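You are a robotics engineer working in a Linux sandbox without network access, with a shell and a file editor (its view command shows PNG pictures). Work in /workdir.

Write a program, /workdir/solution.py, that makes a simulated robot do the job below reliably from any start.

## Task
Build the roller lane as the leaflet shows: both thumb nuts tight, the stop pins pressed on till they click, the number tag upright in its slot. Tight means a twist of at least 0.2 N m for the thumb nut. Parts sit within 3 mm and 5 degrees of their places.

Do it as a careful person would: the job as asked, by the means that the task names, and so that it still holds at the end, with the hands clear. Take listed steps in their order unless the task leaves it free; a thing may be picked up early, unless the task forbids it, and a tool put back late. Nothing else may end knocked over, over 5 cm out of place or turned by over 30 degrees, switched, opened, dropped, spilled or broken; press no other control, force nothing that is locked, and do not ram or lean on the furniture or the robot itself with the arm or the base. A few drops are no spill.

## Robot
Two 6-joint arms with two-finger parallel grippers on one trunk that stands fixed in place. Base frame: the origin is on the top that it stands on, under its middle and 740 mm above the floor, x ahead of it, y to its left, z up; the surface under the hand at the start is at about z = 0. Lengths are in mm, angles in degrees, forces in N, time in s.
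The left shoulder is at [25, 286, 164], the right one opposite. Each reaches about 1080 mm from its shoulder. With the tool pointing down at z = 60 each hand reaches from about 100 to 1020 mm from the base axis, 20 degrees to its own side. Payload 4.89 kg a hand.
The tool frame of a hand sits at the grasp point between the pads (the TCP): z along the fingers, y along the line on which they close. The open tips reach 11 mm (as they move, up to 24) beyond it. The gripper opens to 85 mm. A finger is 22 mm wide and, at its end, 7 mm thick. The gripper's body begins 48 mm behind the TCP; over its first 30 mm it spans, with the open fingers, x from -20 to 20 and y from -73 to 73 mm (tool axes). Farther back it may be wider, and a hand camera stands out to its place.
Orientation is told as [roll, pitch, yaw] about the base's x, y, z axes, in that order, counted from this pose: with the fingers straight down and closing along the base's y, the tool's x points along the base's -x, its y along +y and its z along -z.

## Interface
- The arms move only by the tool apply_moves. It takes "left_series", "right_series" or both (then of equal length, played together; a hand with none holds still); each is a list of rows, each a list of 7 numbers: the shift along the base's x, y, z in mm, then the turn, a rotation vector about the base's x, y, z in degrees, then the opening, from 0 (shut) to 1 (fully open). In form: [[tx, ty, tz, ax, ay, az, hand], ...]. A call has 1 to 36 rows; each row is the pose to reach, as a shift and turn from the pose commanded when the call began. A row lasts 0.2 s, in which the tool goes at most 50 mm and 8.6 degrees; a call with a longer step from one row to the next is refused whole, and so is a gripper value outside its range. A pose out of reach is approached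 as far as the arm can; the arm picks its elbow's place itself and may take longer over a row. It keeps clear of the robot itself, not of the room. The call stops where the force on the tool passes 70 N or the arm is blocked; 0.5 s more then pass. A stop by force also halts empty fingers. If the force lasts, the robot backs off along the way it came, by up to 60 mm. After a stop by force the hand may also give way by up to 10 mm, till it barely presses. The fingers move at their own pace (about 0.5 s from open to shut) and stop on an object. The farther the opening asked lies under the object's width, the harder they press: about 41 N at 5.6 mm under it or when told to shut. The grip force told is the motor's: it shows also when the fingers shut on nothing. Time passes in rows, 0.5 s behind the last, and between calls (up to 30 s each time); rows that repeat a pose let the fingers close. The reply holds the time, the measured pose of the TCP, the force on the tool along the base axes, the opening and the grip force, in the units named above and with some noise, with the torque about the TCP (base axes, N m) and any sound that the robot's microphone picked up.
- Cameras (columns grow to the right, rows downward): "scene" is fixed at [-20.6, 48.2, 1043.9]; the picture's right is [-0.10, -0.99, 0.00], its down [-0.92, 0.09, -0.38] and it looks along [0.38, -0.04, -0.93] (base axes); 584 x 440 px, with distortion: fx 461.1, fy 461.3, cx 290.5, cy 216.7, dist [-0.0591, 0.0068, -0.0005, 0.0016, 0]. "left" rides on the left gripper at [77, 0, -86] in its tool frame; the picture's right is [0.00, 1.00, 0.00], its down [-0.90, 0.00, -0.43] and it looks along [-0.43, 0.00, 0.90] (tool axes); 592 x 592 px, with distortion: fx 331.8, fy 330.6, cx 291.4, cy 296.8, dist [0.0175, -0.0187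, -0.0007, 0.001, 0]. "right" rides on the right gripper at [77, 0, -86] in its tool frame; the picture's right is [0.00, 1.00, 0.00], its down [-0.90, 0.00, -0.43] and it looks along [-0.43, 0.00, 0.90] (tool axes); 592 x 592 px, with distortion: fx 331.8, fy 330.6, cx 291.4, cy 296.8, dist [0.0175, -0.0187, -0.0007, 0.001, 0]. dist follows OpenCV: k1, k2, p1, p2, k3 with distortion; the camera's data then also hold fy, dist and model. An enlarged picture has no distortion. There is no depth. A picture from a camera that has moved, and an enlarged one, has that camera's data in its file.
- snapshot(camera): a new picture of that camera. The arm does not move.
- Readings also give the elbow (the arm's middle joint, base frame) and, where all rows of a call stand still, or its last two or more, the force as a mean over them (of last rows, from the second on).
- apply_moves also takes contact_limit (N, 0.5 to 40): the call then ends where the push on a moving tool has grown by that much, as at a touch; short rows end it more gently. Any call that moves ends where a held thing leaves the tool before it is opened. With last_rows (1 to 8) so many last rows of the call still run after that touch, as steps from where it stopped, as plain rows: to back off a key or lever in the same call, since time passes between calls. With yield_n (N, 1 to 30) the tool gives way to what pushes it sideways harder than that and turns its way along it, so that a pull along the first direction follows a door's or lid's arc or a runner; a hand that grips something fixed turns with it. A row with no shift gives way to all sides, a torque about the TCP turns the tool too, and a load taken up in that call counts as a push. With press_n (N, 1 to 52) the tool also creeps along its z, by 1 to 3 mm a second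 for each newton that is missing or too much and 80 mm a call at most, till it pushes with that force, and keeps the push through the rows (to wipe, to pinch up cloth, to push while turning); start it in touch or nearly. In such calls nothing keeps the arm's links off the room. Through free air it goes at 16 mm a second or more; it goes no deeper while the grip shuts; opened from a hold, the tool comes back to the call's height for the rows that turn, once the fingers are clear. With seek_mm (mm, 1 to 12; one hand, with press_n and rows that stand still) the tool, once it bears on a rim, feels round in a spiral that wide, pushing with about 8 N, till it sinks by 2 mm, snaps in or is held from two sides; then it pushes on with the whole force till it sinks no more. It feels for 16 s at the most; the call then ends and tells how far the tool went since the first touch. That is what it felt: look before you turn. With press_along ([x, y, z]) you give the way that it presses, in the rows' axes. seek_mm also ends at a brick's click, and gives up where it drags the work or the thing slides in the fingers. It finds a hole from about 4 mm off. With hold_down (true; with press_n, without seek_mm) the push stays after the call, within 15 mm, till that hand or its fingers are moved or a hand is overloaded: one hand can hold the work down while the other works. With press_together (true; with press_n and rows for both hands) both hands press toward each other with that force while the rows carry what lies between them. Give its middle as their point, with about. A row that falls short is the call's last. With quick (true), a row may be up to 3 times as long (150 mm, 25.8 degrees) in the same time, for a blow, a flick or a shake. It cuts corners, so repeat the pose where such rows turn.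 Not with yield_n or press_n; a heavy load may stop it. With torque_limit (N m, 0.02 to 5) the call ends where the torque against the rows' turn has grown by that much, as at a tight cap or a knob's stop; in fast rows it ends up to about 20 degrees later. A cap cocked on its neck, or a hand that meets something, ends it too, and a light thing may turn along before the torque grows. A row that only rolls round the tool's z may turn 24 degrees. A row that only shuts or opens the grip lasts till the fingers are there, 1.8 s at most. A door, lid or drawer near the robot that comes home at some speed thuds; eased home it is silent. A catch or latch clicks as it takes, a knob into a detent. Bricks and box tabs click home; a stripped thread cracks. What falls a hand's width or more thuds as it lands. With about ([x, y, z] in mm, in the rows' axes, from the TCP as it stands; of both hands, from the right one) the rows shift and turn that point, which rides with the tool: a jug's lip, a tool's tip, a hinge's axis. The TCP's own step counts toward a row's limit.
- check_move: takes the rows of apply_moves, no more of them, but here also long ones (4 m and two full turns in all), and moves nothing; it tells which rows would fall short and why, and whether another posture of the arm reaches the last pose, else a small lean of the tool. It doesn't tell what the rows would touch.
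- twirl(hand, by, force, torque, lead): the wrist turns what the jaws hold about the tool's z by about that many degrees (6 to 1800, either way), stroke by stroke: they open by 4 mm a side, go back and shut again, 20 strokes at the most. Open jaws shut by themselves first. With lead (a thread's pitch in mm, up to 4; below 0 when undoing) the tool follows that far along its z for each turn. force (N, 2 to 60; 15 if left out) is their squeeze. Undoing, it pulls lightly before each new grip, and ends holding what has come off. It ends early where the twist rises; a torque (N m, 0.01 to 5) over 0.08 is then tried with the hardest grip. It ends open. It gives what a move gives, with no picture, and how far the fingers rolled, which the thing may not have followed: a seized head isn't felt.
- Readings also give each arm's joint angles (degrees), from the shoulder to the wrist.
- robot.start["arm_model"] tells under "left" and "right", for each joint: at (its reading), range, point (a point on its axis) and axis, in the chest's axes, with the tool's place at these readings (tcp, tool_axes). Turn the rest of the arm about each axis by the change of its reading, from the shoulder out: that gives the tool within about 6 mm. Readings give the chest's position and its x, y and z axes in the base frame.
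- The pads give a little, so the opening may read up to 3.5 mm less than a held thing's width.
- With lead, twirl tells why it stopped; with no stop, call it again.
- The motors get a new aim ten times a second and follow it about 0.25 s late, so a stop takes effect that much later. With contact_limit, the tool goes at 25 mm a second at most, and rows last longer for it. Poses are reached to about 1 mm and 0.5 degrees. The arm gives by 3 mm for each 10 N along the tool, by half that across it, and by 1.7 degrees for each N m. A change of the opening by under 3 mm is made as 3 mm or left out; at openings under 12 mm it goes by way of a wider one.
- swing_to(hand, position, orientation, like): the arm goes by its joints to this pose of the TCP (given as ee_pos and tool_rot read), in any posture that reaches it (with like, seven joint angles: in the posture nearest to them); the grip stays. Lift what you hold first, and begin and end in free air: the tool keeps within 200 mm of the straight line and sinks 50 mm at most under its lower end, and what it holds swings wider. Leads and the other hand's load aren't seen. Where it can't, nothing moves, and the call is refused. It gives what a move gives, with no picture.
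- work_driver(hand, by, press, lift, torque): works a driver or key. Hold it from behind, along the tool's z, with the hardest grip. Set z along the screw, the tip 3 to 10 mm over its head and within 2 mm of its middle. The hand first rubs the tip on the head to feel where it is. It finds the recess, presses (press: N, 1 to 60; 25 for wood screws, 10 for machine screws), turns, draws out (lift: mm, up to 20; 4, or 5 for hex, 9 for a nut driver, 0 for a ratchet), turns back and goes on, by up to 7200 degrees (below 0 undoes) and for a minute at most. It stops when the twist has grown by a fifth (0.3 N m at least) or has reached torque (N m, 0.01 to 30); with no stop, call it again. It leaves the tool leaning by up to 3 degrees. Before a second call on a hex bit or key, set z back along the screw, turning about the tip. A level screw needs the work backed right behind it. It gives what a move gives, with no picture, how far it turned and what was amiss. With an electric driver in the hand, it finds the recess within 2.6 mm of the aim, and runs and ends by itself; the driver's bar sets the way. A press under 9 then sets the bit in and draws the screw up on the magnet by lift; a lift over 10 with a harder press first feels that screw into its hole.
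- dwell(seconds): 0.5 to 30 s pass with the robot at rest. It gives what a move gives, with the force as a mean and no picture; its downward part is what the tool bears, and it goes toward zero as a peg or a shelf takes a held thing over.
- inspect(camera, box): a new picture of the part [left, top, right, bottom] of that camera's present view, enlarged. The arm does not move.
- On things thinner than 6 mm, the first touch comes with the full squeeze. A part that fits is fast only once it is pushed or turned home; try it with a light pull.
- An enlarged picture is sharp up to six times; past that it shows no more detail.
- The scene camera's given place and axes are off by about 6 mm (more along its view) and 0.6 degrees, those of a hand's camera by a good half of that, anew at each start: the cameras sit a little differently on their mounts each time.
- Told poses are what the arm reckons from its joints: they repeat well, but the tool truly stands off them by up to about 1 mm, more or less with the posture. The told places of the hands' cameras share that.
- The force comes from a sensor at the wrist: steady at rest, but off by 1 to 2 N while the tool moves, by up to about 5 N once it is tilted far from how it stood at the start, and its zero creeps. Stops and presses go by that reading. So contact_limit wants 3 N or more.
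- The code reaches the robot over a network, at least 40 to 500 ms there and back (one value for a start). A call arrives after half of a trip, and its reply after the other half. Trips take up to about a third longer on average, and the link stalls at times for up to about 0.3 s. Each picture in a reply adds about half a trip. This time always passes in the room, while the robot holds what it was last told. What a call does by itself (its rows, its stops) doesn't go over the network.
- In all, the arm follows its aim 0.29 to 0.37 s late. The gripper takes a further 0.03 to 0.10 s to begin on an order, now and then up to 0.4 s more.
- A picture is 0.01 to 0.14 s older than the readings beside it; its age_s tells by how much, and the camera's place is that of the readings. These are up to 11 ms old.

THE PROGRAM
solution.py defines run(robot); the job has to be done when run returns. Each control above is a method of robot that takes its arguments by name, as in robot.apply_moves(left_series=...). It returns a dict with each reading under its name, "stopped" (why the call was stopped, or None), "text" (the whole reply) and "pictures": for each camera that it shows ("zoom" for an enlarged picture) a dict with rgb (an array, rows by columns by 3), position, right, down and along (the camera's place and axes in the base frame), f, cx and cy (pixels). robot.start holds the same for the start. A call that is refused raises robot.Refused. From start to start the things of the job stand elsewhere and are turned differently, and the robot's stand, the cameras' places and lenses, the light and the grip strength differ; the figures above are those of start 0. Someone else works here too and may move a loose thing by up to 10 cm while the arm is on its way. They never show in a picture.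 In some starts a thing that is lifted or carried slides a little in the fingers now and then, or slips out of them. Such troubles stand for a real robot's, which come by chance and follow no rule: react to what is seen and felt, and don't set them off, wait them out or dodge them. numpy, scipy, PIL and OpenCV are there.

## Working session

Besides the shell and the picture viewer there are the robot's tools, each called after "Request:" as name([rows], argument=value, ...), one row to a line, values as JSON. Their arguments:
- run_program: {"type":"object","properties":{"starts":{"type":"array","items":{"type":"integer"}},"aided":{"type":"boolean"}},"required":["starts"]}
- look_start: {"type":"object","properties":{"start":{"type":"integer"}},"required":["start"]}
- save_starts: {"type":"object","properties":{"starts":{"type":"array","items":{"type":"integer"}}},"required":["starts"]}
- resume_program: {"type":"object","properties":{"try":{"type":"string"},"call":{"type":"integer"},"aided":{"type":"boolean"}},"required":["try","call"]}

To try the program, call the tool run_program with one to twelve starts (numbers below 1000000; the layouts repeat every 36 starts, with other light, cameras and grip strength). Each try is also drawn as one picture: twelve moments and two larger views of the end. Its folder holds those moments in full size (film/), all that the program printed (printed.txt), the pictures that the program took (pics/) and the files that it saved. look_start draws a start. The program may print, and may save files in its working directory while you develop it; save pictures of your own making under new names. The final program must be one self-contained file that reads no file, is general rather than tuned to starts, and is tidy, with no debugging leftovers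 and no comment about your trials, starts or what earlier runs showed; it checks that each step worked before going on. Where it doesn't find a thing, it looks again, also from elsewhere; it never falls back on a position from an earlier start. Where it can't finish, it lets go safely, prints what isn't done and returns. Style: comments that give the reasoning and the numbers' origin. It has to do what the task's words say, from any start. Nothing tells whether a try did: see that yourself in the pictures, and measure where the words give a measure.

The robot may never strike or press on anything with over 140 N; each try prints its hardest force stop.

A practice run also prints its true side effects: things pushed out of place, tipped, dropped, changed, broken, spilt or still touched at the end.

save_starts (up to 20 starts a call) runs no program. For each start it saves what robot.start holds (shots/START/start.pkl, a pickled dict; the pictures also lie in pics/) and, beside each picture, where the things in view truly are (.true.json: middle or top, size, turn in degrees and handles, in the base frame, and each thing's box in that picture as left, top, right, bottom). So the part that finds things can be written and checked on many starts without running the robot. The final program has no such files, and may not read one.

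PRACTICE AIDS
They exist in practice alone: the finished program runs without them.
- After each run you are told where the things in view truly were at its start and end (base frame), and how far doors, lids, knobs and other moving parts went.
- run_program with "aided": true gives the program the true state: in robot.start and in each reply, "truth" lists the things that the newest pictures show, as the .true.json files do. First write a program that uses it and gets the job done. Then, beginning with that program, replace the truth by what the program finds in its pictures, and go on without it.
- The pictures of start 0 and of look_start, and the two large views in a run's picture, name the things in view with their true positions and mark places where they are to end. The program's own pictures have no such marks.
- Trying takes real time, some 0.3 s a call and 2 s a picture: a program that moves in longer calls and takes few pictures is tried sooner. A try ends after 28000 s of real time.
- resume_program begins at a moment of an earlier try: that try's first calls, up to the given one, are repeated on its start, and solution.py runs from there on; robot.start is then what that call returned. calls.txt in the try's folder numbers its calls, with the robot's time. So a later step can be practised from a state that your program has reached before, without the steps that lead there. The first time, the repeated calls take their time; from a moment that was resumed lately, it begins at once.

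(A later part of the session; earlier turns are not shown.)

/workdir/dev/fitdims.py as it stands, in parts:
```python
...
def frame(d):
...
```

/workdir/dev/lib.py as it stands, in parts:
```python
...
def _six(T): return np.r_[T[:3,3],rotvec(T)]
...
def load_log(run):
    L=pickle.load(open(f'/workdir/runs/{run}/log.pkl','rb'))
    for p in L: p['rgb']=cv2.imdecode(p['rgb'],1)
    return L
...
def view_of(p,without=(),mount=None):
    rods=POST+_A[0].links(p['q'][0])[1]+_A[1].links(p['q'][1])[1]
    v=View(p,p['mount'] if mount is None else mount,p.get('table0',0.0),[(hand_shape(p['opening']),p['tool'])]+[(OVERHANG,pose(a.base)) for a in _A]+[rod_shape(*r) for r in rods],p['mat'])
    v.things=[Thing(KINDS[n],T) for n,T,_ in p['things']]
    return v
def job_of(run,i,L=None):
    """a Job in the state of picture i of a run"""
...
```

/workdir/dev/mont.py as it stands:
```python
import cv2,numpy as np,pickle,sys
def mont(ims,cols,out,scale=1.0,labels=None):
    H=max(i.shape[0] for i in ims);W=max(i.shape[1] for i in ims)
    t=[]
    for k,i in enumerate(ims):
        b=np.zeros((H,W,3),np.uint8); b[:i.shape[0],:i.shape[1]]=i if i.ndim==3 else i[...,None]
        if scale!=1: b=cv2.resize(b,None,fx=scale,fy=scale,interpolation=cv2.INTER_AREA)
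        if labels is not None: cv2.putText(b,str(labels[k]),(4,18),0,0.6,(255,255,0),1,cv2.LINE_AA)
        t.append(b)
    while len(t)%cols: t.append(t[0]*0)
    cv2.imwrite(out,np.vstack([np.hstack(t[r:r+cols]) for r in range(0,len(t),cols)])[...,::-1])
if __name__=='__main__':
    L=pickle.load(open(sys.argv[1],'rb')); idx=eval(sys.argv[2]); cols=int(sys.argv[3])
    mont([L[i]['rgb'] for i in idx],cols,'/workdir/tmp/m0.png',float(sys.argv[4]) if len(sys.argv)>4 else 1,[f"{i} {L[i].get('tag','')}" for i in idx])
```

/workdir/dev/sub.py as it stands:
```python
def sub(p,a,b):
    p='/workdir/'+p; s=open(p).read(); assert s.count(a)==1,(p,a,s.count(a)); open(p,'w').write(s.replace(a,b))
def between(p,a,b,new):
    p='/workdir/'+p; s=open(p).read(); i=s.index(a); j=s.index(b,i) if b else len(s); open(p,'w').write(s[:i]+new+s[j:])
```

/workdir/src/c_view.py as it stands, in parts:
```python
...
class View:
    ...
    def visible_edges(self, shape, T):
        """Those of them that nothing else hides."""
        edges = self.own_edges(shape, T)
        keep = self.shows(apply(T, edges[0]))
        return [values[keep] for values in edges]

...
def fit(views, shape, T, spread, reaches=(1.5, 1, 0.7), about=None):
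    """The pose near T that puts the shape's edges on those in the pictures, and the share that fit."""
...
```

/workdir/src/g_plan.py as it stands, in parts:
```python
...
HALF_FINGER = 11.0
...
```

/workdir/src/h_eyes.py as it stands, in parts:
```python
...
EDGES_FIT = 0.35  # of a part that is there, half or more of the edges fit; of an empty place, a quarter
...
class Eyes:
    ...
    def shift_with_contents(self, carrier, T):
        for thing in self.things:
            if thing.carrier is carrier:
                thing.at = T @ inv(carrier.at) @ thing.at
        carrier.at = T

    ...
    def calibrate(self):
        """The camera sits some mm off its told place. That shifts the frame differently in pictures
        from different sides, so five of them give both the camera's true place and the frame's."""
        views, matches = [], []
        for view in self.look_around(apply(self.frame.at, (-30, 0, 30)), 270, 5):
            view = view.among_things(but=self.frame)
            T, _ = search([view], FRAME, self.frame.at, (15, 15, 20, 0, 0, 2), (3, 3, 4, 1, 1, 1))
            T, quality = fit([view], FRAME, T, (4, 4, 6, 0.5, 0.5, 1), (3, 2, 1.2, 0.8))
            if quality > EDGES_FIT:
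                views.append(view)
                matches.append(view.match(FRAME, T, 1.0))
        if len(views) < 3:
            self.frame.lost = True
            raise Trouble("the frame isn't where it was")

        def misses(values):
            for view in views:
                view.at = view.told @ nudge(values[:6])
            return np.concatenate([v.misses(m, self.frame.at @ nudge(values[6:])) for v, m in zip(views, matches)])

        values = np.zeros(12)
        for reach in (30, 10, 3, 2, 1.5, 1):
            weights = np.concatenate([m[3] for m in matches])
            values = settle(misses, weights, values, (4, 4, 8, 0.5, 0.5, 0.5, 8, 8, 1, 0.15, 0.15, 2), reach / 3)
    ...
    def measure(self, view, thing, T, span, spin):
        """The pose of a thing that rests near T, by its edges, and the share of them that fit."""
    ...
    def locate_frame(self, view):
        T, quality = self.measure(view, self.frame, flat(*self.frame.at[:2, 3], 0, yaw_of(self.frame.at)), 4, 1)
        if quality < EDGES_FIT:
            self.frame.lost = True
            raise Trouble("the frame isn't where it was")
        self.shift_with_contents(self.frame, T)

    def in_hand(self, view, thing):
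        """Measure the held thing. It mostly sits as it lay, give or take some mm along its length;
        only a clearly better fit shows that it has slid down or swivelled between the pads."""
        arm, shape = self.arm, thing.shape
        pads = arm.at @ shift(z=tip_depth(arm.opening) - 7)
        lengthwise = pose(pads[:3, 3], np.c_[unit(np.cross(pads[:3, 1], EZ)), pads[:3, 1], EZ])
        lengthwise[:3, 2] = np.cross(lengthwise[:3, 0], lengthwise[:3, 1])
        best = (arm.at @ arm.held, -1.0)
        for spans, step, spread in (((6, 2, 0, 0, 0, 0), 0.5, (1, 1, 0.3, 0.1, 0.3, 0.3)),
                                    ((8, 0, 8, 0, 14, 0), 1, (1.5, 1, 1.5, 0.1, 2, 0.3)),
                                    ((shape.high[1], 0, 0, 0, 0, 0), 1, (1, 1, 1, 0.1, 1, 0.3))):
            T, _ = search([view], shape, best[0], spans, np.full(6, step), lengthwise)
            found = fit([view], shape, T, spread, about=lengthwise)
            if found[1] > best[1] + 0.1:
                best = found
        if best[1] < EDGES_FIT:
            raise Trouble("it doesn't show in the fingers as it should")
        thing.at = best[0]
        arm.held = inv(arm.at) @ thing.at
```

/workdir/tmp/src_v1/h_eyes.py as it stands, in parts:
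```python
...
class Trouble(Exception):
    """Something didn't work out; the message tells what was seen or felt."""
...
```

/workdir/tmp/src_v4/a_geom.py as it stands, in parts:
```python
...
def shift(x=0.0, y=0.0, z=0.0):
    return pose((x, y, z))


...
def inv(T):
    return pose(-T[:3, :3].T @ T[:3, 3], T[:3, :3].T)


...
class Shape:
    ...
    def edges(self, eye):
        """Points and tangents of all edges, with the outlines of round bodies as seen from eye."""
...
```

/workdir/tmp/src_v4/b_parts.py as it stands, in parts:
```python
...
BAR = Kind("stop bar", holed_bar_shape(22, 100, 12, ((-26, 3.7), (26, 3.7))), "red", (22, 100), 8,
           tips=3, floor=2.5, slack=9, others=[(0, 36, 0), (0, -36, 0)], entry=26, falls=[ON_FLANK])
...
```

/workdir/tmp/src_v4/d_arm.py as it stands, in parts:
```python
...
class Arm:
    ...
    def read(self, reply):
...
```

```bash
cd /workdir && cat src/k_job.py; cat dev/tail.py dev/hooks.py dev/nt.sh
```

```text
# ----------------------------------------------------------------------------------------------
# The job.
# ----------------------------------------------------------------------------------------------

ATTEMPTS = 10  # moves for one part; standing up a nut that lies on its top takes two of them
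TOUCH = 5.0  # N; the force reading is off by up to 2 N while the tool moves
SEATED = 3.0  # mm; a part that rests on a rim instead stands 6 mm or more proud
ON_STUD = 9.5  # mm; a nut takes the thread 7.5 mm over its seat, and the stud's tip is 12 mm over it
SLID = 9.0  # mm by which a tag may have slid down between the pads unseen; it is held by 14
THREAD = 1.0  # mm a turn (M6)
TIGHT, TIGHT_ENOUGH = 0.3, 0.24  # N m; 0.2 is asked for, and a weak grip slips at about 0.3
DOWNWARD = [0, 0, -1]


class Job(Finder):
    def __init__(self, robot):
        super().__init__(robot)
        self.planner = Planner(self.room)
        self.faults = []  # of parts that are in their places

    def choose(self, kind, place):
        """A plan for the step, with its arm ready. Changing arms costs some time, a first use more."""
        things = [t for t in self.things if t.kind is kind and not t.placed]
        mapped_anew = False
        while True:
            arms = {arm: 0 if arm is self.arm else 1.5 if arm.calibrated else 3 for arm in self.arms}
            plan = self.planner.plan(things, self.frame.at @ place, arms)
            if plan:
                self.switch_to(plan.arm)
                if plan.arm.calibrated:
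                    return plan
                self.calibrate()
            elif mapped_anew:
                raise Hopeless(f"no grip reaches both the {kind.name} and its place")
            else:  # what was hidden, or has been moved since, may count as being in the way
                self.room.map_out([view for places in OVERVIEWS for view in self.overviews(places)])
                self.planner.barred.clear()
                mapped_anew = True

    def reach(self, T, height):
        """Bring the hand over this tool pose; one that it can't get over isn't planned again."""
        try:
            if gap(self.arm.at, raised(T, height))[0] > 30 or not self.arm.go(raised(T, height)):
                self.travel(self.arm, raised(T, height))
        except Trouble:
            if not self.arm.thing or self.holding():
                self.planner.barred.append((self.arm, T))
            raise

    def lower(self, T, first_touch, beyond):
        """Down till the hand touches something or is so far beyond this tool pose; returns how far
        above the pose it has stopped. It goes slowly from 10 mm before it can first touch, since
        the joints, which stick a little, take that long to fall in line."""
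        arm = self.arm
        if arm.go(raised(T, first_touch + 10)):
            arm.go(raised(T, -beyond), step=2, contact_limit=TOUCH)
        return arm.at[2, 3] - T[2, 3]

    def holding(self):
        width = self.arm.grip.width
        return max(width - 3.8, width / 3) < self.arm.opening < width + 2.8  # the pads give by up to 3.5 mm

    def pick(self, plan):
        arm, thing, grip, kind = plan.arm, plan.thing, plan.grip, plan.thing.kind
        lift = lift_for(kind, plan.start)
        arm.asked = grip.opening
        self.reach(plan.start @ grip.tool, lift)
        thing.at = plan.start
        self.locate(self.look(arm), thing)
        if np.hypot(*gap(plan.start, thing.at)) > 18:
            raise Trouble("it has been moved")
        T = thing.at @ grip.tool
        self.reach(T, lift)
        if self.lower(T, kind.shape.extent(thing.at[2, :3]), 0) > 2:
            self.planner.barred.append((arm, T))
            thing.lost = True
            arm.go(raised(arm.aim, lift))
            raise Trouble("the fingers didn't get down beside it")
        arm.set_opening(0)
        arm.thing, arm.grip, arm.held = thing, grip, inv(arm.at) @ thing.at
        arm.held[1, 3] -= apply(arm.held, thing.shape.middle)[1]  # the fingers centre it
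        thing.carrier, thing.examined = None, False
        if not self.holding():
            opening, thing.lost = arm.opening, True
            thing.not_at += [thing.at] * (opening < 1)
            self.let_go(lift)
            raise Trouble(f"the fingers shut to {opening:.0f} mm")
        self.draw_out(thing)
        arm.go(raised(arm.aim, lift), step=20)

    def draw_out(self, thing):
        """Take a thing out from under an arm's base. There is room to lift its near end by 7 mm; a
        roller's far end has to rise by 8 degrees more to pass over the tray's wall."""
        axis = apply(thing.at, thing.shape.middle + np.outer(np.linspace(-1, 1, 41), EY * thing.shape.high))
        for arm in self.arms:
            near = axis[norm((axis - arm.base)[:, :2]).argmin()]
            out = (near - arm.base) * (1, 1, 0)
            short = BASE_RADIUS + 4 + thing.shape.high[0] * norm(np.cross(unit(out), thing.at[:3, 1])) - norm(out)
            if short > 0:
                lifted = shift(*2 * unit(out) + 7 * EZ) @ self.arm.aim
                lean = np.cross(unit(out), EZ) * (8 if thing.shape is ROLLER.shape else 0)
                tilted = pose(near) @ turn(*lean) @ pose(-near) @ lifted
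                for T in (lifted, tilted, shift(*short * unit(out)) @ tilted):
                    self.arm.go(T, step=4)

    def let_go(self, lift):
        arm = self.arm
        arm.thing.at = arm.at @ arm.held
        arm.set_opening(arm.grip.opening)
        arm.thing = None
        arm.go(raised(arm.aim, lift), step=20)

    def hover(self, end):
        """Carry the held thing over this pose, and measure how it sits in the fingers now."""
        arm = self.arm
        self.reach(end @ inv(arm.held), lift_for(arm.thing.kind, end) + 15)
        if not self.holding():
            raise Trouble("it slipped out of the fingers")
        view = self.look(arm)
        if arm.grip.width > 6:  # a tag that is seen edge on shows too little to be measured
            self.in_hand(view, arm.thing)
        if gap(arm.held, inv(arm.grip.tool))[1] > 12:
            raise Trouble("it has swivelled in the fingers")
        return view

    def set_down(self, end):
        """Lay the held thing on the table. If it hangs askew, by 30 degrees say, the table levels it."""
        arm, thing = self.arm, self.arm.thing
        droop = thing.shape.high[1] / 2
        T, lift = end @ arm.grip.tool, lift_for(thing.kind, end) + droop
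        self.reach(T, lift)
        self.lower(T, droop + 10, 5)
        self.let_go(lift)
        thing.at = end

    def insert(self, place):
        """Lower the held part into its place in the frame, as far as it goes without force."""
        arm, kind = self.arm, self.arm.thing.kind
        seated = {NUT: ON_STUD, PIN: PIN.entry / 2, TAG: SLID}.get(kind, SEATED)
        unseen = SLID if kind is TAG else 0
        height = lift_for(kind, place) + 15
        # One picture gives both the part and its place, so the camera's errors mostly cancel. What
        # is left of them lies along the part's length, so further tries go a little to either side.
        for aside in (0, 0, 1, -1):
            self.locate_frame(self.hover(self.frame.at @ place))
            T = self.frame.at @ place @ shift(y=aside) @ inv(arm.held)
            self.reach(T, height)
            proud = self.lower(T, kind.entry + unseen, 4)
            if seated < proud < kind.entry + unseen + 2:  # on a rim, or on the tip of a stud or post
                arm.send([arm.aim] * 3, press_n=8, seek_mm=3, press_along=DOWNWARD)
                proud = arm.at[2, 3] - T[2, 3]
            if proud < seated and self.holding():
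                return
            arm.go(raised(arm.aim, height - proud), step=20)
        self.planner.barred.append((arm, T))
        raise Trouble(f"it stops {proud:.0f} mm above its place")

    def press_on(self):
        """Push the held pin down till it clicks; push fits take 24 N at the most."""
        arm = self.arm
        for force in (28, 40):
            arm.send([arm.aim] * 15, press_n=force, press_along=DOWNWARD)
            if "snap" in arm.heard or "click" in arm.heard:
                return
        # Without a click, only a light pull tells whether it is fast.
        if arm.go(raised(arm.aim, PIN.entry + 5), step=1, contact_limit=TOUCH):
            arm.go(raised(arm.aim, 25))
            raise Trouble("it doesn't click")

    def screw_on(self, stroke):
        """Run the held nut down, stroke by stroke, and tighten it. Returns the twist reached."""
        arm = self.arm
        first, axis = arm.aim, pose((arm.at @ arm.held)[:3, 3])
        turned, twist, at_seat, slips = 0.0, 0.0, False, 0

        def rolled(angle):
            return raised(axis @ turn(z=-angle) @ inv(axis) @ first, -THREAD * (turned + angle) / 360)

        while turned < 11 * 360 and slips < 4:  # the stud is good for 7.5 turns
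            begin, zero = arm.at, arm.torque[2]
            if at_seat:
                # The twist rises over some 20 degrees. A stop by torque would twist the nut back,
                # so it is read at rest, between small steps.
                arm.set_opening(0)
                for angle in np.arange(3, min(stroke, 60), 3):
                    arm.send([rolled(angle)] * 3)
                    twist = max(twist, arm.torque[2] - zero)
                    if twist > TIGHT:
                        break
                if twist > TIGHT_ENOUGH:
                    break
                at_seat = twist > 0.1
                slips += at_seat
            else:
                arm.send([arm.aim] + [rolled(angle) for angle in np.arange(7.5, stroke + 1, 7.5)], 0, torque_limit=0.1)
                at_seat = "torque" in arm.stopped
            if not self.holding():
                raise Trouble("it has come off the stud")
            turned += max(wrap(yaw_of(begin) - yaw_of(arm.at)), 10) * (twist < 0.1)
            arm.follow([arm.aim] + straight(arm.aim, rolled(0)), arm.grip.opening)
        return twist, turned / 360

    def put(self, place, stroke):
        """Fit the held part, let it go, and look whether it has stayed."""
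        arm, thing, kind = self.arm, self.arm.thing, self.arm.thing.kind
        arm.heard = ""
        self.insert(place)
        if kind is NUT:
            twist, turns = self.screw_on(stroke)
            if twist < 0.2:
                self.faults.append(f"a {kind.name} is only tightened to {twist:.2f} N m")
        elif kind is PIN:
            self.press_on()
        self.let_go(lift_for(kind, place) + 15)
        thing.at, thing.carrier, thing.loose = self.frame.at @ place, self.frame, False
        view = self.look(arm)
        self.locate_frame(view)
        # A picture from above doesn't show how deep a tag sits, so it is looked at from all sides.
        thing.lost = kind is TAG or not self.recognise(view, thing, thing.at, 5, 3) or not self.in_place(thing, place)

    def in_place(self, thing, place):
        """Whether a thing sits at this place in the frame, with a margin to the 3 mm and 5 degrees."""
        off = inv(self.frame.at @ place) @ thing.at
        tilt = angle_between(off[:3, 1], EY) if thing.shape is ROLLER.shape else angle_between(off[:3, 2], EZ)
        spin = 0 if thing.kind.round else abs(wrap(yaw_of(off), 180))
        return norm(off[:3, 3]) < 2.5 and abs(wrap(tilt, 180)) < 4 and spin < 4 and not thing.loose

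    def regroup(self):
        """After a mishap: find what isn't where it was, and empty the hand."""
        arm = self.arm
        if arm.thing and not self.holding():
            arm.thing.at, arm.thing.lost, arm.thing = arm.at @ arm.held, True, None
        for thing in self.things:
            if thing.lost:
                self.find(thing)
        if arm.thing:
            self.switch_to(arm)
            spots = self.planner.spots(arm, arm.thing, arm.grip, arm.thing.kind.rest_of(arm.at @ arm.held))
            if not spots:
                raise Trouble("there is no room to lay it down")
            self.set_down(spots[0][1])

    def step(self, kind, place):
        for _ in range(ATTEMPTS):
            try:
                self.regroup()
                for thing in self.things:
                    if thing.kind is kind and not thing.placed and self.in_place(thing, place):
                        thing.placed, thing.carrier = True, self.frame
                        return
                plan = self.choose(kind, place)
                end = inv(self.frame.at) @ plan.end
                self.pick(plan)
                if plan.final:
                    self.put(end, plan.stroke)
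                else:
                    self.set_down(plan.end)
            except Hopeless:
                raise
            except Trouble as trouble:
                print(f"{kind.name}: {trouble}")
        raise Trouble(f"the {kind.name} wouldn't go into its place")

    def withdraw(self):
        """Lay down what a hand still holds, and draw both arms back."""
        for thing in self.things:
            thing.lost = False
        for action in (self.regroup, *(lambda arm=arm: self.park(arm) for arm in self.arms)):
            try:
                action()
            except (Trouble, self.robot.Refused) as trouble:
                print(f"While withdrawing: {trouble}")


def run(robot):
    job, done = Job(robot), 0
    try:
        job.survey()
        for kind, place in STEPS:
            job.step(kind, place)
            done += 1
    except (Trouble, robot.Refused) as trouble:
        print(f"Stopped: {trouble}")
    job.withdraw()
    undone = job.faults + [f"{kind.name} not fitted" for kind, _ in STEPS[done:]]
    print("Not done: " + "; ".join(undone) if undone else "The lane is built.")


# ---- development only ----
import pickle, time, os, traceback
_LOG=[]; _T0=time.process_time(); _TR={}
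np.set_printoptions(precision=2,suppress=True,linewidth=200)
def _say(*a):
    open('notes.txt','a').write(' '.join(str(round(float(x),2)) if isinstance(x,(float,np.floating)) else str(x) for x in a)+'\n')
class _Rb:
    def __init__(s,r): s._r=r; s.start=r.start; s.n=0; s.clock=0; s.last=None
    def __getattr__(s,k):
        f=getattr(s._r,k)
        if not callable(f): return f
        if k=='Refused': return f
        def g(**kw):
            r=f(**kw); s.n+=1; s.last=r; s.clock=r.get('clock',s.clock)
            if r.get('stopped') and k=='apply_moves' and 'changed by as much' not in r['stopped']: _say('   STOP call',s.n,r['stopped'][:90],r['left_ee_pos' if 'left_series' in kw else 'right_ee_pos'])
            if 'seek_mm' in kw: _say('   SEEK call',s.n,[l for l in r['text'].split('\n') if 'felt' in l or 'seek' in l or 'sank' in l or 'touch' in l][:2])
            if 'leant' in r.get('text',''): _say('   LEANT call',s.n,[l for l in r['text'].split('\n') if 'leant' in l])
            if r.get('heard'): _say('   HEARD call',s.n,r['heard'])
            return r
        return g
def _note(self,*a,**k): _say('  [%d %.0fs]'%(self.robot.n,self.robot.clock),*a,*[f'{x}={np.round(v,2) if isinstance(v,(float,np.ndarray,np.floating)) else v}' for x,v in k.items()])
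_look=Eyes.look
def look(self,arm,*a,**k):
    v=_look(self,arm,*a,**k); r=self.robot.last
    p=dict(r['pictures'][arm.name]); p.update(hand=arm.name,tool=arm.at,q=[x.q for x in self.arms],opening=arm.opening,truth=r.get('truth'),mount=arm.mount_error,mat=arm.mat,table0=arm.table,
        things=[(t.kind.name,t.at.copy(),t.placed) for t in self.things],lost=[k for k,t in enumerate(self.things) if t.lost],held=[k for k,t in enumerate(self.things) if t is arm.thing],n=self.robot.n,fits=[],tag=traceback.extract_stack()[-2].name)
    v.log=p; p['i']=len(_LOG); _LOG.append(p); return v
Eyes.look=look
_SH={id(k.shape):k.name for k in (LANE,ROLLER_TRAY,HOLDER,READER,ROLLER,RAIL,NUT,BAR,PIN,TAG)}
_fit=fit
def fit(views,shape,T,*a,**k):
    R,q=_fit(views,shape,T,*a,**k)
    if len(views)==1:
        v=views[0]; v.log['fits'].append((_SH.get(id(shape)),R,q,v.visible_edges(shape,R)[1]))
    return R,q
def _wrap(cls,name,show):
    f=getattr(cls,name)
    def g(self,*a,**k):
        try: r=f(self,*a,**k)
        except Trouble as e: _note(self,name,'TROUBLE',e); raise
        try: o=show(self,r,*a,**k)
        except Exception as e: o=('show failed',repr(e))
        if o is not None: _note(self,name,*o)
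        return r
    setattr(cls,name,g)
def _six(T): return np.r_[T[:3,3],rotvec(T)]
def _err(name,T,shape):
    tr=[t for t in (_LOG[-1]['truth'] or []) if t['name'].endswith(name.split()[-1])]
    c=apply(T,(shape.low+shape.high)/2)
    if not tr: return ''
    t=min(tr,key=lambda t:norm(c-t['centre'])); return 'err %s'%(c-t['centre']).round(1)
def _fits(v,n=3): return [round(f[2],2) for f in v.log['fits'][-n:]]
_wrap(Eyes,'survey',lambda s,r:([int(a.parked[0]) for a in s.arms],s.room.wall,'cpu %.0f'%(time.process_time()-_T0)))
_wrap(Eyes,'calibrate',lambda s,r:(s.arm.name,_six(s.arm.mount_error),s.arm.table,_err('frame',s.frame.at,FRAME),[round(p['fits'][-1][2],2) for p in _LOG[-5:]]))
_wrap(Eyes,'locate',lambda s,r,v,t:('#%d'%v.log['i'],t.kind.name,_fits(v),_err(t.kind.name,t.at,t.shape)))
_wrap(Eyes,'locate_frame',lambda s,r,v:(_fits(v,2),s.frame.at[:3,3],yaw_of(s.frame.at)))
_wrap(Eyes,'in_hand',lambda s,r,v,t:('#%d'%v.log['i'],_fits(v),_six(s.arm.grip.tool@s.arm.held),_err(t.kind.name,t.at,t.shape)))

_wrap(Job,'choose',lambda s,r,kind,place:('=====',kind.name,r.arm.name,'cost',r.cost,'tilt',round(angle_between((r.start@r.grip.tool)[:3,2],-EZ)),r.stroke or '','' if r.final else 'TABLE %s'%r.end[:3,3]))
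_wrap(Job,'lower',lambda s,r,T,*a:('proud',r,'off',(s.arm.at-T)[:2,3],'deg',gap(s.arm.at,T)[1],'touch %.0fN'%s.arm.force[2] if s.arm.stopped else ''))
_wrap(Job,'pick',lambda s,r,plan:('opening',plan.arm.opening,'grip',s.robot.last[plan.arm.name+'_gripper_force']))
_wrap(Job,'press_on',lambda s,r:(r,s.arm.heard,s.arm.force))
_wrap(Job,'screw_on',lambda s,r,*a:r)
_wrap(Job,'set_down',lambda s,r,end:(end[:3,3],))
_wrap(Job,'put',lambda s,r,place,stroke:('#%d'%_LOG[-1]['i'],[(round(f[2],2),_six(inv(s.frame.at@place)@f[1])[[0,1,2,5]].round(1)) for f in _LOG[-1]['fits'][-2:]]))
_run=run
def run(robot):
    try: _run(_Rb(robot))
    except Exception: _say(traceback.format_exc()); print(traceback.format_exc().strip().split('\n')[-1])
    finally:
        _say('cpu',time.process_time()-_T0)
        for p in _LOG: p['rgb']=cv2.imencode('.jpg',p['rgb'],[cv2.IMWRITE_JPEG_QUALITY,98,cv2.IMWRITE_JPEG_SAMPLING_FACTOR,cv2.IMWRITE_JPEG_SAMPLING_FACTOR_444])[1]
        pickle.dump(_LOG,open('log.pkl','wb'))
_bp=Finder.best_pose
def best_pose(self,views,thing,place):
    t0=time.process_time(); q,T=_bp(self,views,thing,place)
    views[-1].log['exam']=dict(n=len(views),thing=self.things.index(thing),place=place,q=q,T=T,carriers=[t.carrier and self.things.index(t.carrier) for t in self.things])
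    tr=[t for v in views for t in (v.log['truth'] or []) if t['name']==thing.kind.name and all(norm(o.middle-t['centre'])>5 for o in self.things if o is not thing)]
    _note(self,'EXAM #%d'%views[-1].log['i'],thing.kind.name,'q',q,*([] if T is None else [apply(T,thing.shape.middle).round(1),T[2,:3]]),'cpu %.0f'%(time.process_time()-t0),*[(t['centre'],t['tilt'],t['yaw']) for t in tr[:1]])
    return q,T
Finder.best_pose=best_pose
_send=Arm.send
def send(self,poses,opening=None,**limits):
    ok=_send(self,poses,opening,**limits)
    if not ok and not self.stopped and not limits:
        _say('   SHORT call',self.robot.n,self.name,'rows',len(poses),'gap',np.round(gap(self.at,poses[-1]),1),'q',self.q,'goal q',self.joints(poses[-1])[0],self.robot.last['text'].split('chest axes')[1][60:].replace('\n',' | ')[:300])
    return ok
Arm.send=send
#!/bin/sh
# nt.sh run pattern [before] [after]
grep -v "locate_frame\|STOP.*sank" runs/$1/notes.txt | sed "s/, 'stopped in row 3 (right hand): /  /; s/, 'stopped in row 3 (left hand): /  /; s/; the commanded pose.*//; s/the \(right\|left\) tool went since the first touch//" | grep -B${3:-3} -A${4:-3} "$2" | cut -c1-210
```

```bash
cd /workdir && cat dev/t37.py; grep -n "locate_frame" runs/031_start33/notes.txt | awk '{print $0}' | cut -c1-140 | grep "\[0\.[34]" ; echo; grep -n "locate_frame" runs/030_start24/notes.txt | cut -c1-140 | grep "\[0\.[34]"; echo; grep -n -B3 -A14 "===== stop bar" runs/031_start33/notes.txt | cut -c1-220 | head -60
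```

```text
# pictures i.. of a run with the frame's believed outline
exec(open('/workdir/dev/lib.py').read())
run=sys.argv[1]; L=load_log(run); ims=[]; lab=[]
for i in eval(sys.argv[2]):
    p=L[i]; v=view_of(p); im=p['rgb'].copy()
    for f in p['fits'][-1:]:
        for w in f[3]: cv2.circle(im,tuple(int(a*16) for a in w),20,(255,0,255),-1,8,4)
    ims.append(im[:460]); lab.append(f"{i} {p['tag']} "+' '.join('%.2f'%f[2] for f in p['fits'][-3:]))
print([(n,T[:3,3].round(),round(yaw_of(T),1)) for n,T,_ in p['things'] if n=='frame'])
mont(ims,int(sys.argv[3]),'/workdir/tmp/m0.png',float(sys.argv[4]),lab)
106:  [254 581s] locate_frame [0.36, 0.36] [286.15 -66.55   0.16] -91.92

86:  [180 382s] locate_frame [0.39, 0.25] [185.98 126.41  -0.03] 87.8

109-  [309 786s] screw_on 0.4 6.0
110-  [313 791s] locate_frame [0.72, 0.72] [286.06 -66.11  -0.05] -91.73
111-  [313 791s] put #44 [(0.58, array([-0.2, -0.3,  0.2, -0. ])), (0.58, array([-0.2, -0.3,  0.2, -0. ]))]
112:  [313 791s] choose ===== stop bar right cost 2.61 tilt 0  
113-  [315 794s] locate #45 stop bar [0.83, 0.83, 0.83] 
114-  [318 800s] lower proud 0.65 off [0.79 0.62] deg 0.35 
115-  [321 805s] pick opening 22.1 grip 37.8
116-  [323 808s] in_hand #46 [0.47, 0.43, 0.45] [-1.24  4.33 -0.87 -0.08 -0.2  -0.5 ] 
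117-  [323 808s] locate_frame [0.73, 0.73] [287.92 -65.91  -0.33] -91.5
118-  [326 814s] lower proud 24.58 off [0.52 0.83] deg 0.46 touch -0N
119-   STOP call 327 stopped in row 3 (right hand): it sank and bears again, or is held from two sides; the com [287.5, 91.7, 56.9]
120-   SEEK call 327 ['the right tool went since the first touch: [-0.7, -0.1, 0.0]', 'stopped in row 3 (right hand): it sank and bears again, or is held from two sides; the commanded pose is now the measured one']
121-  [331 825s] locate_frame [0.59, 0.59] [287.27 -66.16  -0.29] -91.6
122-  [331 825s] put #47 [(0.45, array([ 0.1,  0.3, -0.2, -0. ])), (0.47, array([ 0.1, 25.1, -0.2,  0.1]))]
123-  [338 841s] EXAM #50 stop bar q 1.15 [344.4  89.5  35. ] [-0.04 -0.01  1.  ] cpu 15
124:  [338 841s] choose ===== stop bar right cost 2.66 tilt 2  
125-  [340 858s] locate #51 stop bar [0.93, 0.93, 0.93] 
126-  [343 864s] lower proud -0.42 off [ 0.27 -0.35] deg 0.3 
127-  [346 869s] pick opening 22.4 grip 37.5
128-  [348 870s] in_hand #52 [0.94, 0.94, 0.94] [-0.11 -0.44  0.33  0.09 -0.    0.14] 
129-  [348 870s] locate_frame [0.84, 0.84] [287.18 -66.3   -0.36] -91.68
130-  [351 878s] lower proud 0.06 off [-0.09  0.24] deg 0.1 touch 1N
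131-  [355 883s] locate_frame [0.78, 0.78] [287.33 -66.48  -0.24] -91.71
132-  [355 883s] put #53 [(0.9, array([ 0. ,  0. , -0.3, -0.1])), (0.9, array([ 0. ,  0. , -0.3, -0.1]))]
133-  [355 883s] choose ===== stop pin right cost 0.02 tilt 0  
134-  [357 886s] locate #54 stop pin [0.79, 0.79, 0.79] 
135-  [360 893s] lower proud -0.51 off [-0.07 -0.32] deg 0.1 
136-  [363 898s] pick opening 16.0 grip 37.8
137-  [365 900s] in_hand #55 [0.54, 0.54, 0.54] [-0.99  0.98  0.41 -0.01  0.1   0.  ] 
138-  [365 900s] locate_frame [0.73, 0.73] [286.74 -66.14  -0.06] -91.76
```

```bash
cd /workdir && sed -n 98,108p runs/031_start33/notes.txt | cut -c1-200; sed -n 82,90p runs/030_start24/notes.txt | cut -c1-200; python3 dev/t37.py 031_start33 "[43,45,46,47,51,52]" 3 0.9
```

```text
  [240 560s] screw_on 0.32 5.99
  [244 564s] locate_frame [0.63, 0.63] [285.81 -66.3    0.7 ] -91.79
  [244 564s] put #41 [(0.59, array([ 0.1, -0.5,  0.2, -0. ])), (0.59, array([ 0.1, -0.5,  0.2, -0. ]))]
  [244 564s] choose ===== thumb nut right cost 0.18 tilt 0 135.0 
  [246 567s] locate #42 thumb nut [0.4, 0.55, 0.55] 
  [249 574s] lower proud -0.21 off [-0.06 -0.04] deg 0.61 
  [252 579s] pick opening 25.8 grip 37.7
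  [254 581s] in_hand #43 [0.67, 0.72, 0.69] [-0.8   0.44  0.03 -0.11 -0.   -0.6 ] 
  [254 581s] locate_frame [0.36, 0.36] [286.15 -66.55   0.16] -91.92
  [257 587s] lower proud 5.95 off [-0.11  0.09] deg 0.43 touch 1N
   STOP call 288 stopped in row 19 (right hand): the torque grew by the amount asked; the commanded pose is [350.4, -68.1, 81.8]
  [172 366s] locate #36 guide rail [0.97, 0.97] 
  [175 374s] lower proud 0.13 off [-0.24 -0.18] deg 0.22 
  [178 379s] pick opening 14.1 grip 37.0
  [180 382s] in_hand #37 [0.91, 0.91, 0.91] [-1.06 -0.08 -0.07  0.06  0.2  -0.05] 
  [180 382s] locate_frame [0.39, 0.25] [185.98 126.41  -0.03] 87.8
  [183 390s] lower proud 0.16 off [-0.48 -0.19] deg 0.33 touch 0N
  [187 395s] locate_frame [0.52, 0.6] [185.23 126.73   0.74] 87.54
  [187 395s] put #38 [(0.87, array([-0.2,  0.7, -0.4,  0.3])), (0.87, array([-0.2,  0.7, -0.4,  0.3]))]
  [201 436s] calibrate right [ 2.72  2.29 -1.71  0.15  0.13  0.18] -0.54  [0.59, 0.69, 0.61, 0.77, 0.55]
[('frame', array([287., -66.,  -0.]), np.float64(-91.6))]
```

View /workdir/tmp/m0.png

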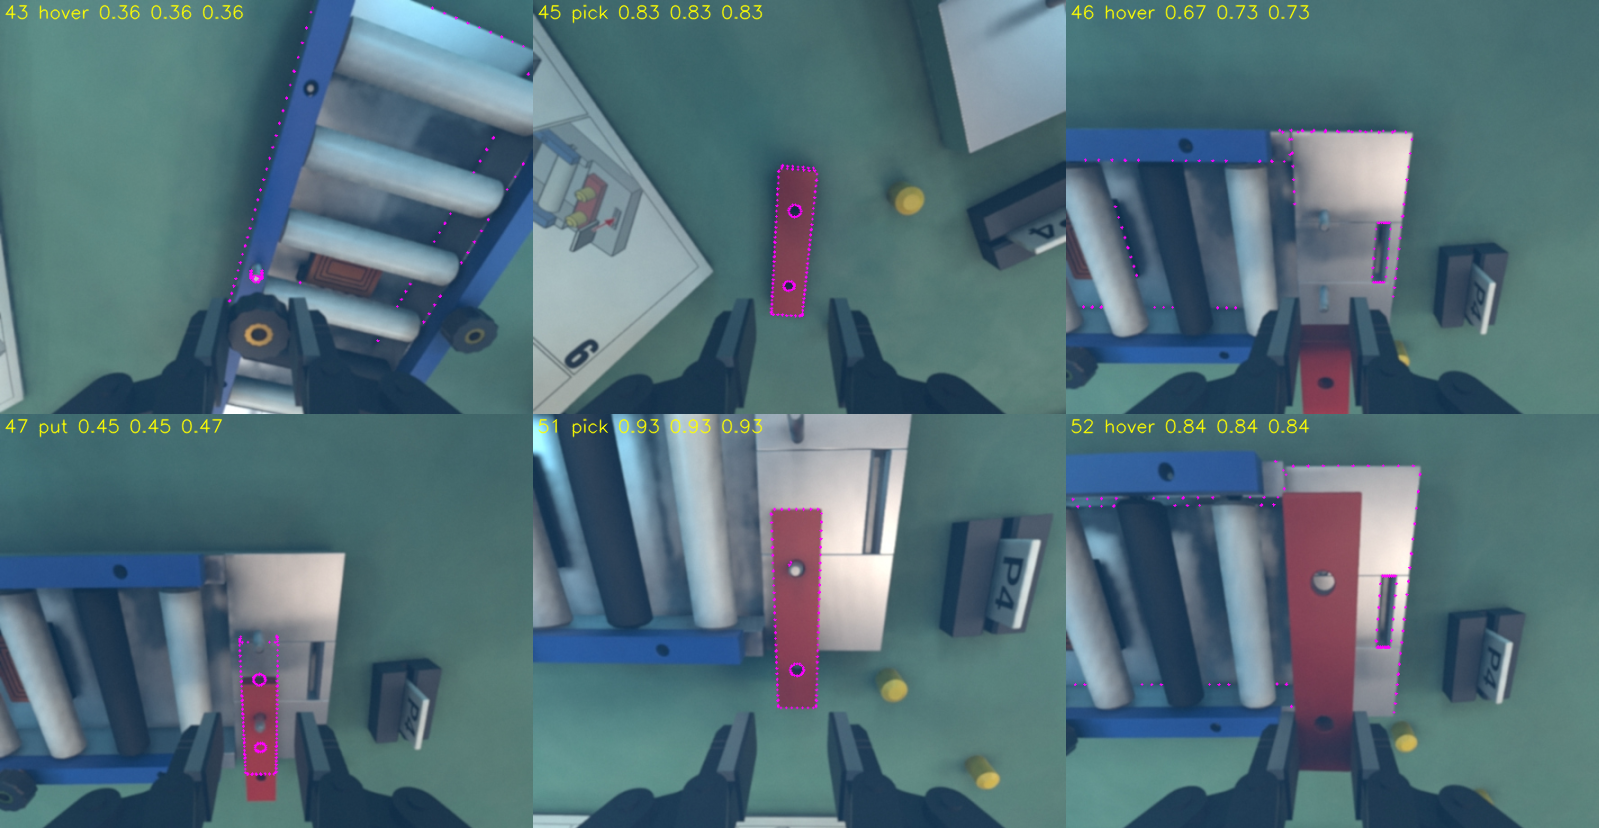

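```bash
cd /workdir && cat dev/lib.py | head -60; sed -n 313,324p runs/031_start33/calls.txt | cut -c1-250
```

```text
import pickle,sys,time,glob,json,os
for f in sorted(glob.glob('/workdir/src/[a-y]_*.py')): exec(compile(open(f).read(),f,'exec'))
sys.path.insert(0,'/workdir/dev')
from mont import mont
class Fake:
    def __init__(s,n): s.start=pickle.load(open(f'/workdir/shots/{n}/start.pkl','rb'))
def truth_of(s):
    """all true things of a layout, merged from the saved shots and aided surveys"""
    out=[]
    def add(ts):
        for t in ts:
            if not any(o['name']==t['name'] and norm(np.array(o['centre'])-t['centre'])<6 for o in out): out.append(t)
    for f in glob.glob(f'/workdir/shots/{s%36}/pics/*.true.json'): add(json.load(open(f))['things'])
    for f in glob.glob(f'/workdir/runs/01[2-3]_start{s}/log.pkl'):
        for p in pickle.load(open(f,'rb')): add(p['truth'] or [])
    return out
def survey_views(s,run='012'):
    rb=Fake(s%36); L,R=Arm(rb,'left'),Arm(rb,'right')
    log=pickle.load(open(f'/workdir/runs/{run}_start{s}/log.pkl','rb')); V=[]
    for p in log:
        rods=POST+L.links(p['q'][0])[1]+R.links(p['q'][1])[1]
        v=View(p,robot_parts=[(hand_shape(p['opening']),p['tool'])]+[rod_shape(*r) for r in rods]); v.hand=p['hand']; V.append(v)
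    for h in('left','right'):
        m=mat_colour([v for v in V if v.hand==h])
        for v in V:
            if v.hand==h: v.mat=m
    return V
def paint(v):
    c=v.colours(); v.lookup(('mat',),np.zeros((1,1,3)))
    pal={'mat':(0,120,0),'black':(60,0,60),'white':(255,255,255),'yellow':(255,255,0),'orange':(255,140,0),'red':(255,0,0),'blue':(0,0,255)}
    im=sum(c[k][...,None]*np.array(p) for k,p in pal.items())+np.clip(1-sum(c[k] for k in pal),0,1)[...,None]*128
    return np.where(v._clear[...,None]>.5,np.clip(im,0,255),v.rgb).astype(np.uint8)
def true_room(s):
    rb=Fake(s%36); room=Room([Arm(rb,'left'),Arm(rb,'right')]); T=truth_of(s)
    K={k.name:k for k in (READER,BRAKE,ROLLER,RAIL,NUT,BAR,PIN,TAG)}
    h=np.zeros(GRID.shape[:2]); room.wall=730
    for t in T:
        c=t['centre']; n=t['name']
        if n=='lane frame': room.frame=Thing(LANE,flat(c[0],c[1],0,t['yaw'])@shift(27.5)); room.things.append(room.frame)
        elif n=='leaflet':
            l=apply(inv(flat(c[0],c[1],0,t['yaw']+90)),GRID); h=np.where((abs(l[...,1])<215)&(l[...,0]>-101),np.minimum(280,(l[...,0]+101)*2.14),0); room.wall=c[0]+125
        elif n in K:
            k=K[n]; z={BRAKE:23.5,ROLLER:23.5,TAG:6}.get(k,0)
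            room.things.append(Thing(k,flat(c[0],c[1],z,t['yaw']+(90 if k in(RAIL,TAG) else 0))))
            if k is TAG: room.things.append(Thing(HOLDER,flat(c[0],c[1],0,t['yaw']+90)))
    rs=[t for t in room.things if t.kind in(BRAKE,ROLLER)]
    if len(rs)==6: room.things.append(Thing(ROLLER_TRAY,flat(*np.mean([t.at[:2,3] for t in rs],0),0,yaw_of(rs[0].at))))
    room.set_heights(h); room.table=(GRID[...,0]>-60)&(GRID[...,0]<room.wall)&(abs(GRID[...,1])<620)
    for a in room.arms: a.parked=np.r_[-165,FOLDED,0]
    return room
KINDS={k.name:k for k in (LANE,ROLLER_TRAY,HOLDER,READER,BRAKE,ROLLER,RAIL,NUT,BAR,PIN,TAG)}
def _six(T): return np.r_[T[:3,3],rotvec(T)]
np.set_printoptions(precision=2,suppress=True,linewidth=200)
def load_log(run):
    L=pickle.load(open(f'/workdir/runs/{run}/log.pkl','rb'))
    for p in L: p['rgb']=cv2.imdecode(p['rgb'],1)
    return L
_A=[Arm(Fake(0),'left'),Arm(Fake(0),'right')]
def view_of(p,without=(),mount=None):
    rods=POST+_A[0].links(p['q'][0])[1]+_A[1].links(p['q'][1])[1]
313 790.8 s snapshot
314 793.7 s apply_moves
315 793.9 s snapshot
316 795.8 s apply_moves
317 797.2 s apply_moves
318 800.5 s apply_moves
319 801.7 s apply_moves
320 803.0 s apply_moves
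321 804.9 s apply_moves
322 807.9 s apply_moves
323 808.1 s snapshot
324 810.1 s apply_moves
```

```bash
cd /workdir && sed -n 60,80p dev/lib.py; cat > dev/t40.py <<'EOF'
exec(open('/workdir/dev/lib.py').read())
L=load_log('031_start33'); p=L[46]; v=view_of(p,without=p['held'])
v.blockers=v.robot_parts
T=p['things'][p['held'][0]][1]
for d in range(-70,71,5):
    P=T@shift(y=d)
    R,q=fit([v],BAR.shape,P,(1,2,1,0.1,1,0.3),(3,2,1,0.7))
    print(d,round(q,2),len(v.visible_edges(BAR.shape,R)[0]),_six(inv(T)@R))
cv2.imwrite('/workdir/tmp/m1.png',cv2.resize(p['rgb'][260:592,150:440,::-1],None,fx=3,fy=3,interpolation=cv2.INTER_CUBIC))
EOF
python3 dev/t40.py
```

```text
    rods=POST+_A[0].links(p['q'][0])[1]+_A[1].links(p['q'][1])[1]
    v=View(p,p['mount'] if mount is None else mount,p.get('table0',0.0),[(hand_shape(p['opening']),p['tool'])]+[(OVERHANG,pose(a.base)) for a in _A]+[rod_shape(*r) for r in rods],p['mat'])
    v.things=[Thing(KINDS[n],T) for n,T,_ in p['things']]
    return v
def job_of(run,i,L=None):
    """a Job in the state of picture i of a run"""
    L=L or load_log(run); s=int(run.split('start')[1]); J=Job(Fake(s%36)); V=[]
    first=list(itertools.takewhile(lambda p:p['tag']=='overviews',L))
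    for p in first:
        v=view_of(p); v.hand=p['hand']; v.things=J.things; V.append(v)
    for a in J.arms:
        a.mat=mat_colour([v for v in V if v.hand==a.name])
        for v in V:
            if v.hand==a.name: v.mat=a.mat
    J.things[:]=[Thing(KINDS[n],T) for n,T,_ in L[len(first)]['things']]
    J.room.map_out(V); J.first=V; set_state(J,L[i]); return J
def set_state(J,p):
    for t,(n,T,pl) in zip(J.things,p['things']): t.at,t.placed,t.lost=T.copy(),pl,False
    for k in p['lost']: J.things[k].lost=True
    J.frame=next(t for t in J.things if t.kind is LANE)
    for a,q in zip(J.arms,p['q']):
-70 0.27 91 [ -1.79 -69.96   0.9    0.01  -0.39  -0.05]
-65 0.21 93 [ -1.67 -63.82  -0.07   0.    -0.23  -0.08]
-60 0.2 94 [ -1.67 -58.86  -0.36  -0.    -0.32  -0.06]
-55 0.21 95 [ -1.58 -57.21  -0.93  -0.01  -0.3   -0.01]
-50 0.31 105 [ -1.48 -49.55  -1.59  -0.01  -0.29   0.06]
-45 0.28 101 [ -1.68 -42.52  -0.38  -0.01  -0.28  -0.01]
-40 0.26 100 [ -1.6  -41.21  -0.67   0.    -0.34   0.06]
-35 0.26 99 [ -1.66 -36.48  -0.88  -0.    -0.24   0.06]
-30 0.28 97 [ -1.48 -29.79  -0.81   0.    -0.25  -0.26]
-25 0.37 102 [ -1.6  -23.95   0.67   0.    -0.32  -0.24]
-20 0.38 101 [ -1.48 -21.84  -0.25   0.02  -0.26  -0.35]
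-15 0.27 99 [ -1.34 -14.75  -0.48   0.    -0.26  -0.39]
-10 0.26 98 [ -1.33 -10.03  -0.35   0.01  -0.3   -0.38]
-5 0.28 97 [-1.29 -6.73 -0.73  0.   -0.24 -0.38]
0 0.3 100 [-1.2   2.07 -0.66 -0.01 -0.29 -0.29]
5 0.44 95 [-1.21  5.42 -0.11  0.   -0.18 -0.21]
10 0.31 91 [-1.25 10.14  0.12  0.   -0.38 -0.27]
15 0.29 90 [-1.2  12.6  -0.11  0.01 -0.39 -0.22]
20 0.31 84 [-1.28 21.1   0.4   0.   -0.21 -0.32]
25 0.28 82 [-1.21 24.82 -0.35  0.   -0.16 -0.4 ]
30 0.29 68 [-1.07 30.65 -0.12 -0.01 -0.33 -0.06]
35 0.38 59 [-1.02 37.29 -0.37 -0.   -0.32 -0.02]
40 0.38 59 [-1.   37.57 -0.79  0.   -0.21 -0.05]
45 0.36 51 [-1.03 44.01 -0.02  0.   -0.52  0.05]
50 0.46 50 [-1.02 49.44 -0.24  0.01 -0.4  -0.04]
55 0.77 48 [-0.95 58.58 -0.93 -0.   -0.12  0.02]
60 0.78 48 [-0.9  59.   -1.39  0.   -0.15  0.02]
65 0.33 46 [-1.09 64.6  -0.07 -0.   -0.29  0.07]
70 0.38 43 [-1.1  72.63  0.44 -0.01 -0.46  0.09]
```

View /workdir/tmp/m1.png

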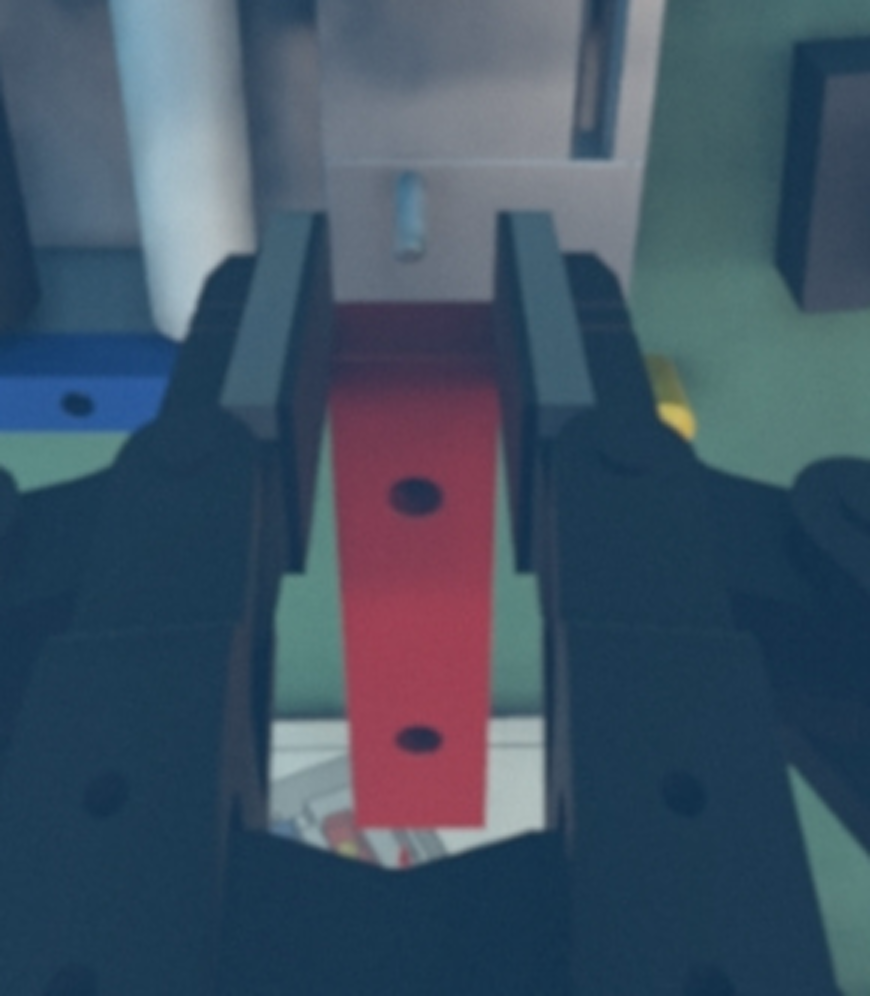

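```bash
cd /workdir && cp -r src tmp/src_v5 && cat > tmp/e1.py <<'EOF'
exec(open('/workdir/dev/sub.py').read())
sub('src/h_eyes.py','''        if quality < EDGES_FIT:
            self.frame.lost = True
            raise Trouble("the frame isn't where it was")
        self.shift_with_contents(self.frame, T)

    def in_hand''','''        if quality > EDGES_FIT:
            self.shift_with_contents(self.frame, T)
        # From some sides the fitted parts hide most of its edges. Then they show that it hasn't moved.
        elif not any(self.measure(view, t, t.at, 1, 0)[1] > 2 * EDGES_FIT for t in self.things if t.placed):
            self.frame.lost = True
            raise Trouble("the frame isn't where it was")

    def in_hand''')
sub('src/h_eyes.py','((shape.high[1], 0, 0, 0, 0, 0), 1,','((shape.high[1] + HALF_FINGER, 0, 0, 0, 0, 0), 1,')
EOF
python3 tmp/e1.py && cat > dev/t41.py <<'EOF'
exec(open('/workdir/dev/lib.py').read())
for run,i in (('031_start33',43),('030_start24',37),('031_start33',46),('031_start33',40)):
    L=load_log(run); J=job_of(run,i,L); p=L[i]; v=view_of(p); v.things=J.things
    print(run,i,'frame',J.measure(v,J.frame,J.frame.at,4,1)[1],[(t.kind.name,round(J.measure(v,t,t.at,1,0)[1],2)) for t in J.things if t.placed])
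    for d in (10,23,46):
        print('   moved',d,[round(J.measure(v,t,J.frame.at@shift(d,d/3)@inv(J.frame.at)@t.at,1,0)[1],2) for t in J.things if t.placed])
    if i==46:
        a=J.arm=J.arms[1]; a.at=p['tool']; a.opening=p['opening']; t=J.things[p['held'][0]]; a.held=inv(a.at)@t.at; T=t.at.copy()
        J.in_hand(v,t); print(_six(inv(T)@t.at))
EOF
python3 dev/t41.py
```

```text
031_start33 43 frame 0.3844190509520033 [('tag reader', 0.5), ('guide rail', 0.62), ('guide rail', 0.91), ('thumb nut', 0.58), ('lane roller', 0.56), ('brake roller', 0.0), ('lane roller', 0.81), ('lane roller', 0.83), ('lane roller', 0.93), ('lane roller', 0.79)]
   moved 10 [0.59, 0.11, 0.8, 0.18, 0.42, 0.0, 0.37, 0.18, 0.15, 0.19]
   moved 23 [0.2, 0.08, 0.08, 0.11, 0.19, 0.0, 0.74, 0.36, 0.47, 0.3]
   moved 46 [0.03, 0.4, 0.27, 0.08, 0.0, 0.66, 0.0, 0.12, 0.07, 0.45]
030_start24 37 frame 0.37239118534756865 [('tag reader', 0.46), ('guide rail', 0.93), ('lane roller', 0.0), ('brake roller', 0.77), ('lane roller', 0.76), ('lane roller', 0.92), ('lane roller', 0.73), ('lane roller', 0.76)]
   moved 10 [0.51, 0.15, 0.0, 0.16, 0.34, 0.15, 0.13, 0.33]
   moved 23 [0.28, 0.25, 0.0, 0.39, 0.0, 0.37, 0.42, 0.44]
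   moved 46 [0.35, 0.28, 0.0, 0.08, 0.0, 0.0, 0.99, 0.09]
031_start33 46 frame 0.7150500551063669 [('tag reader', 0.0), ('guide rail', 0.36), ('guide rail', 0.93), ('thumb nut', 0.44), ('thumb nut', 0.0), ('lane roller', 0.81), ('brake roller', 0.62), ('lane roller', 0.0), ('lane roller', 0.0), ('lane roller', 0.78), ('lane roller', 0.67)]
   moved 10 [0.0, 0.3, 0.93, 0.0, 0.0, 0.19, 0.23, 0.0, 0.0, 0.0, 0.2]
   moved 23 [0.21, 0.07, 0.17, 0.0, 0.0, 0.42, 0.35, 0.0, 0.0, 0.0, 0.16]
   moved 46 [0.0, 0.0, 0.35, 0.0, 0.0, 0.23, 0.0, 0.0, 0.0, 0.0, 0.0]
[-0.87 58.63 -1.74 -0.98 -0.01 -0.18]
031_start33 40 frame 0.5390885304944845 [('tag reader', 0.68), ('guide rail', 0.87), ('guide rail', 0.81), ('lane roller', 0.83), ('brake roller', 0.75), ('lane roller', 0.76), ('lane roller', 0.75), ('lane roller', 0.53), ('lane roller', 0.63)]
   moved 10 [0.55, 0.1, 0.23, 0.08, 0.22, 0.37, 0.24, 0.23, 0.2]
   moved 23 [0.16, 0.01, 0.18, 0.26, 0.21, 0.03, 0.51, 0.31, 0.31]
   moved 46 [0.31, 0.0, 0.29, 0.0, 0.48, 0.0, 0.29, 0.0, 0.0]
```

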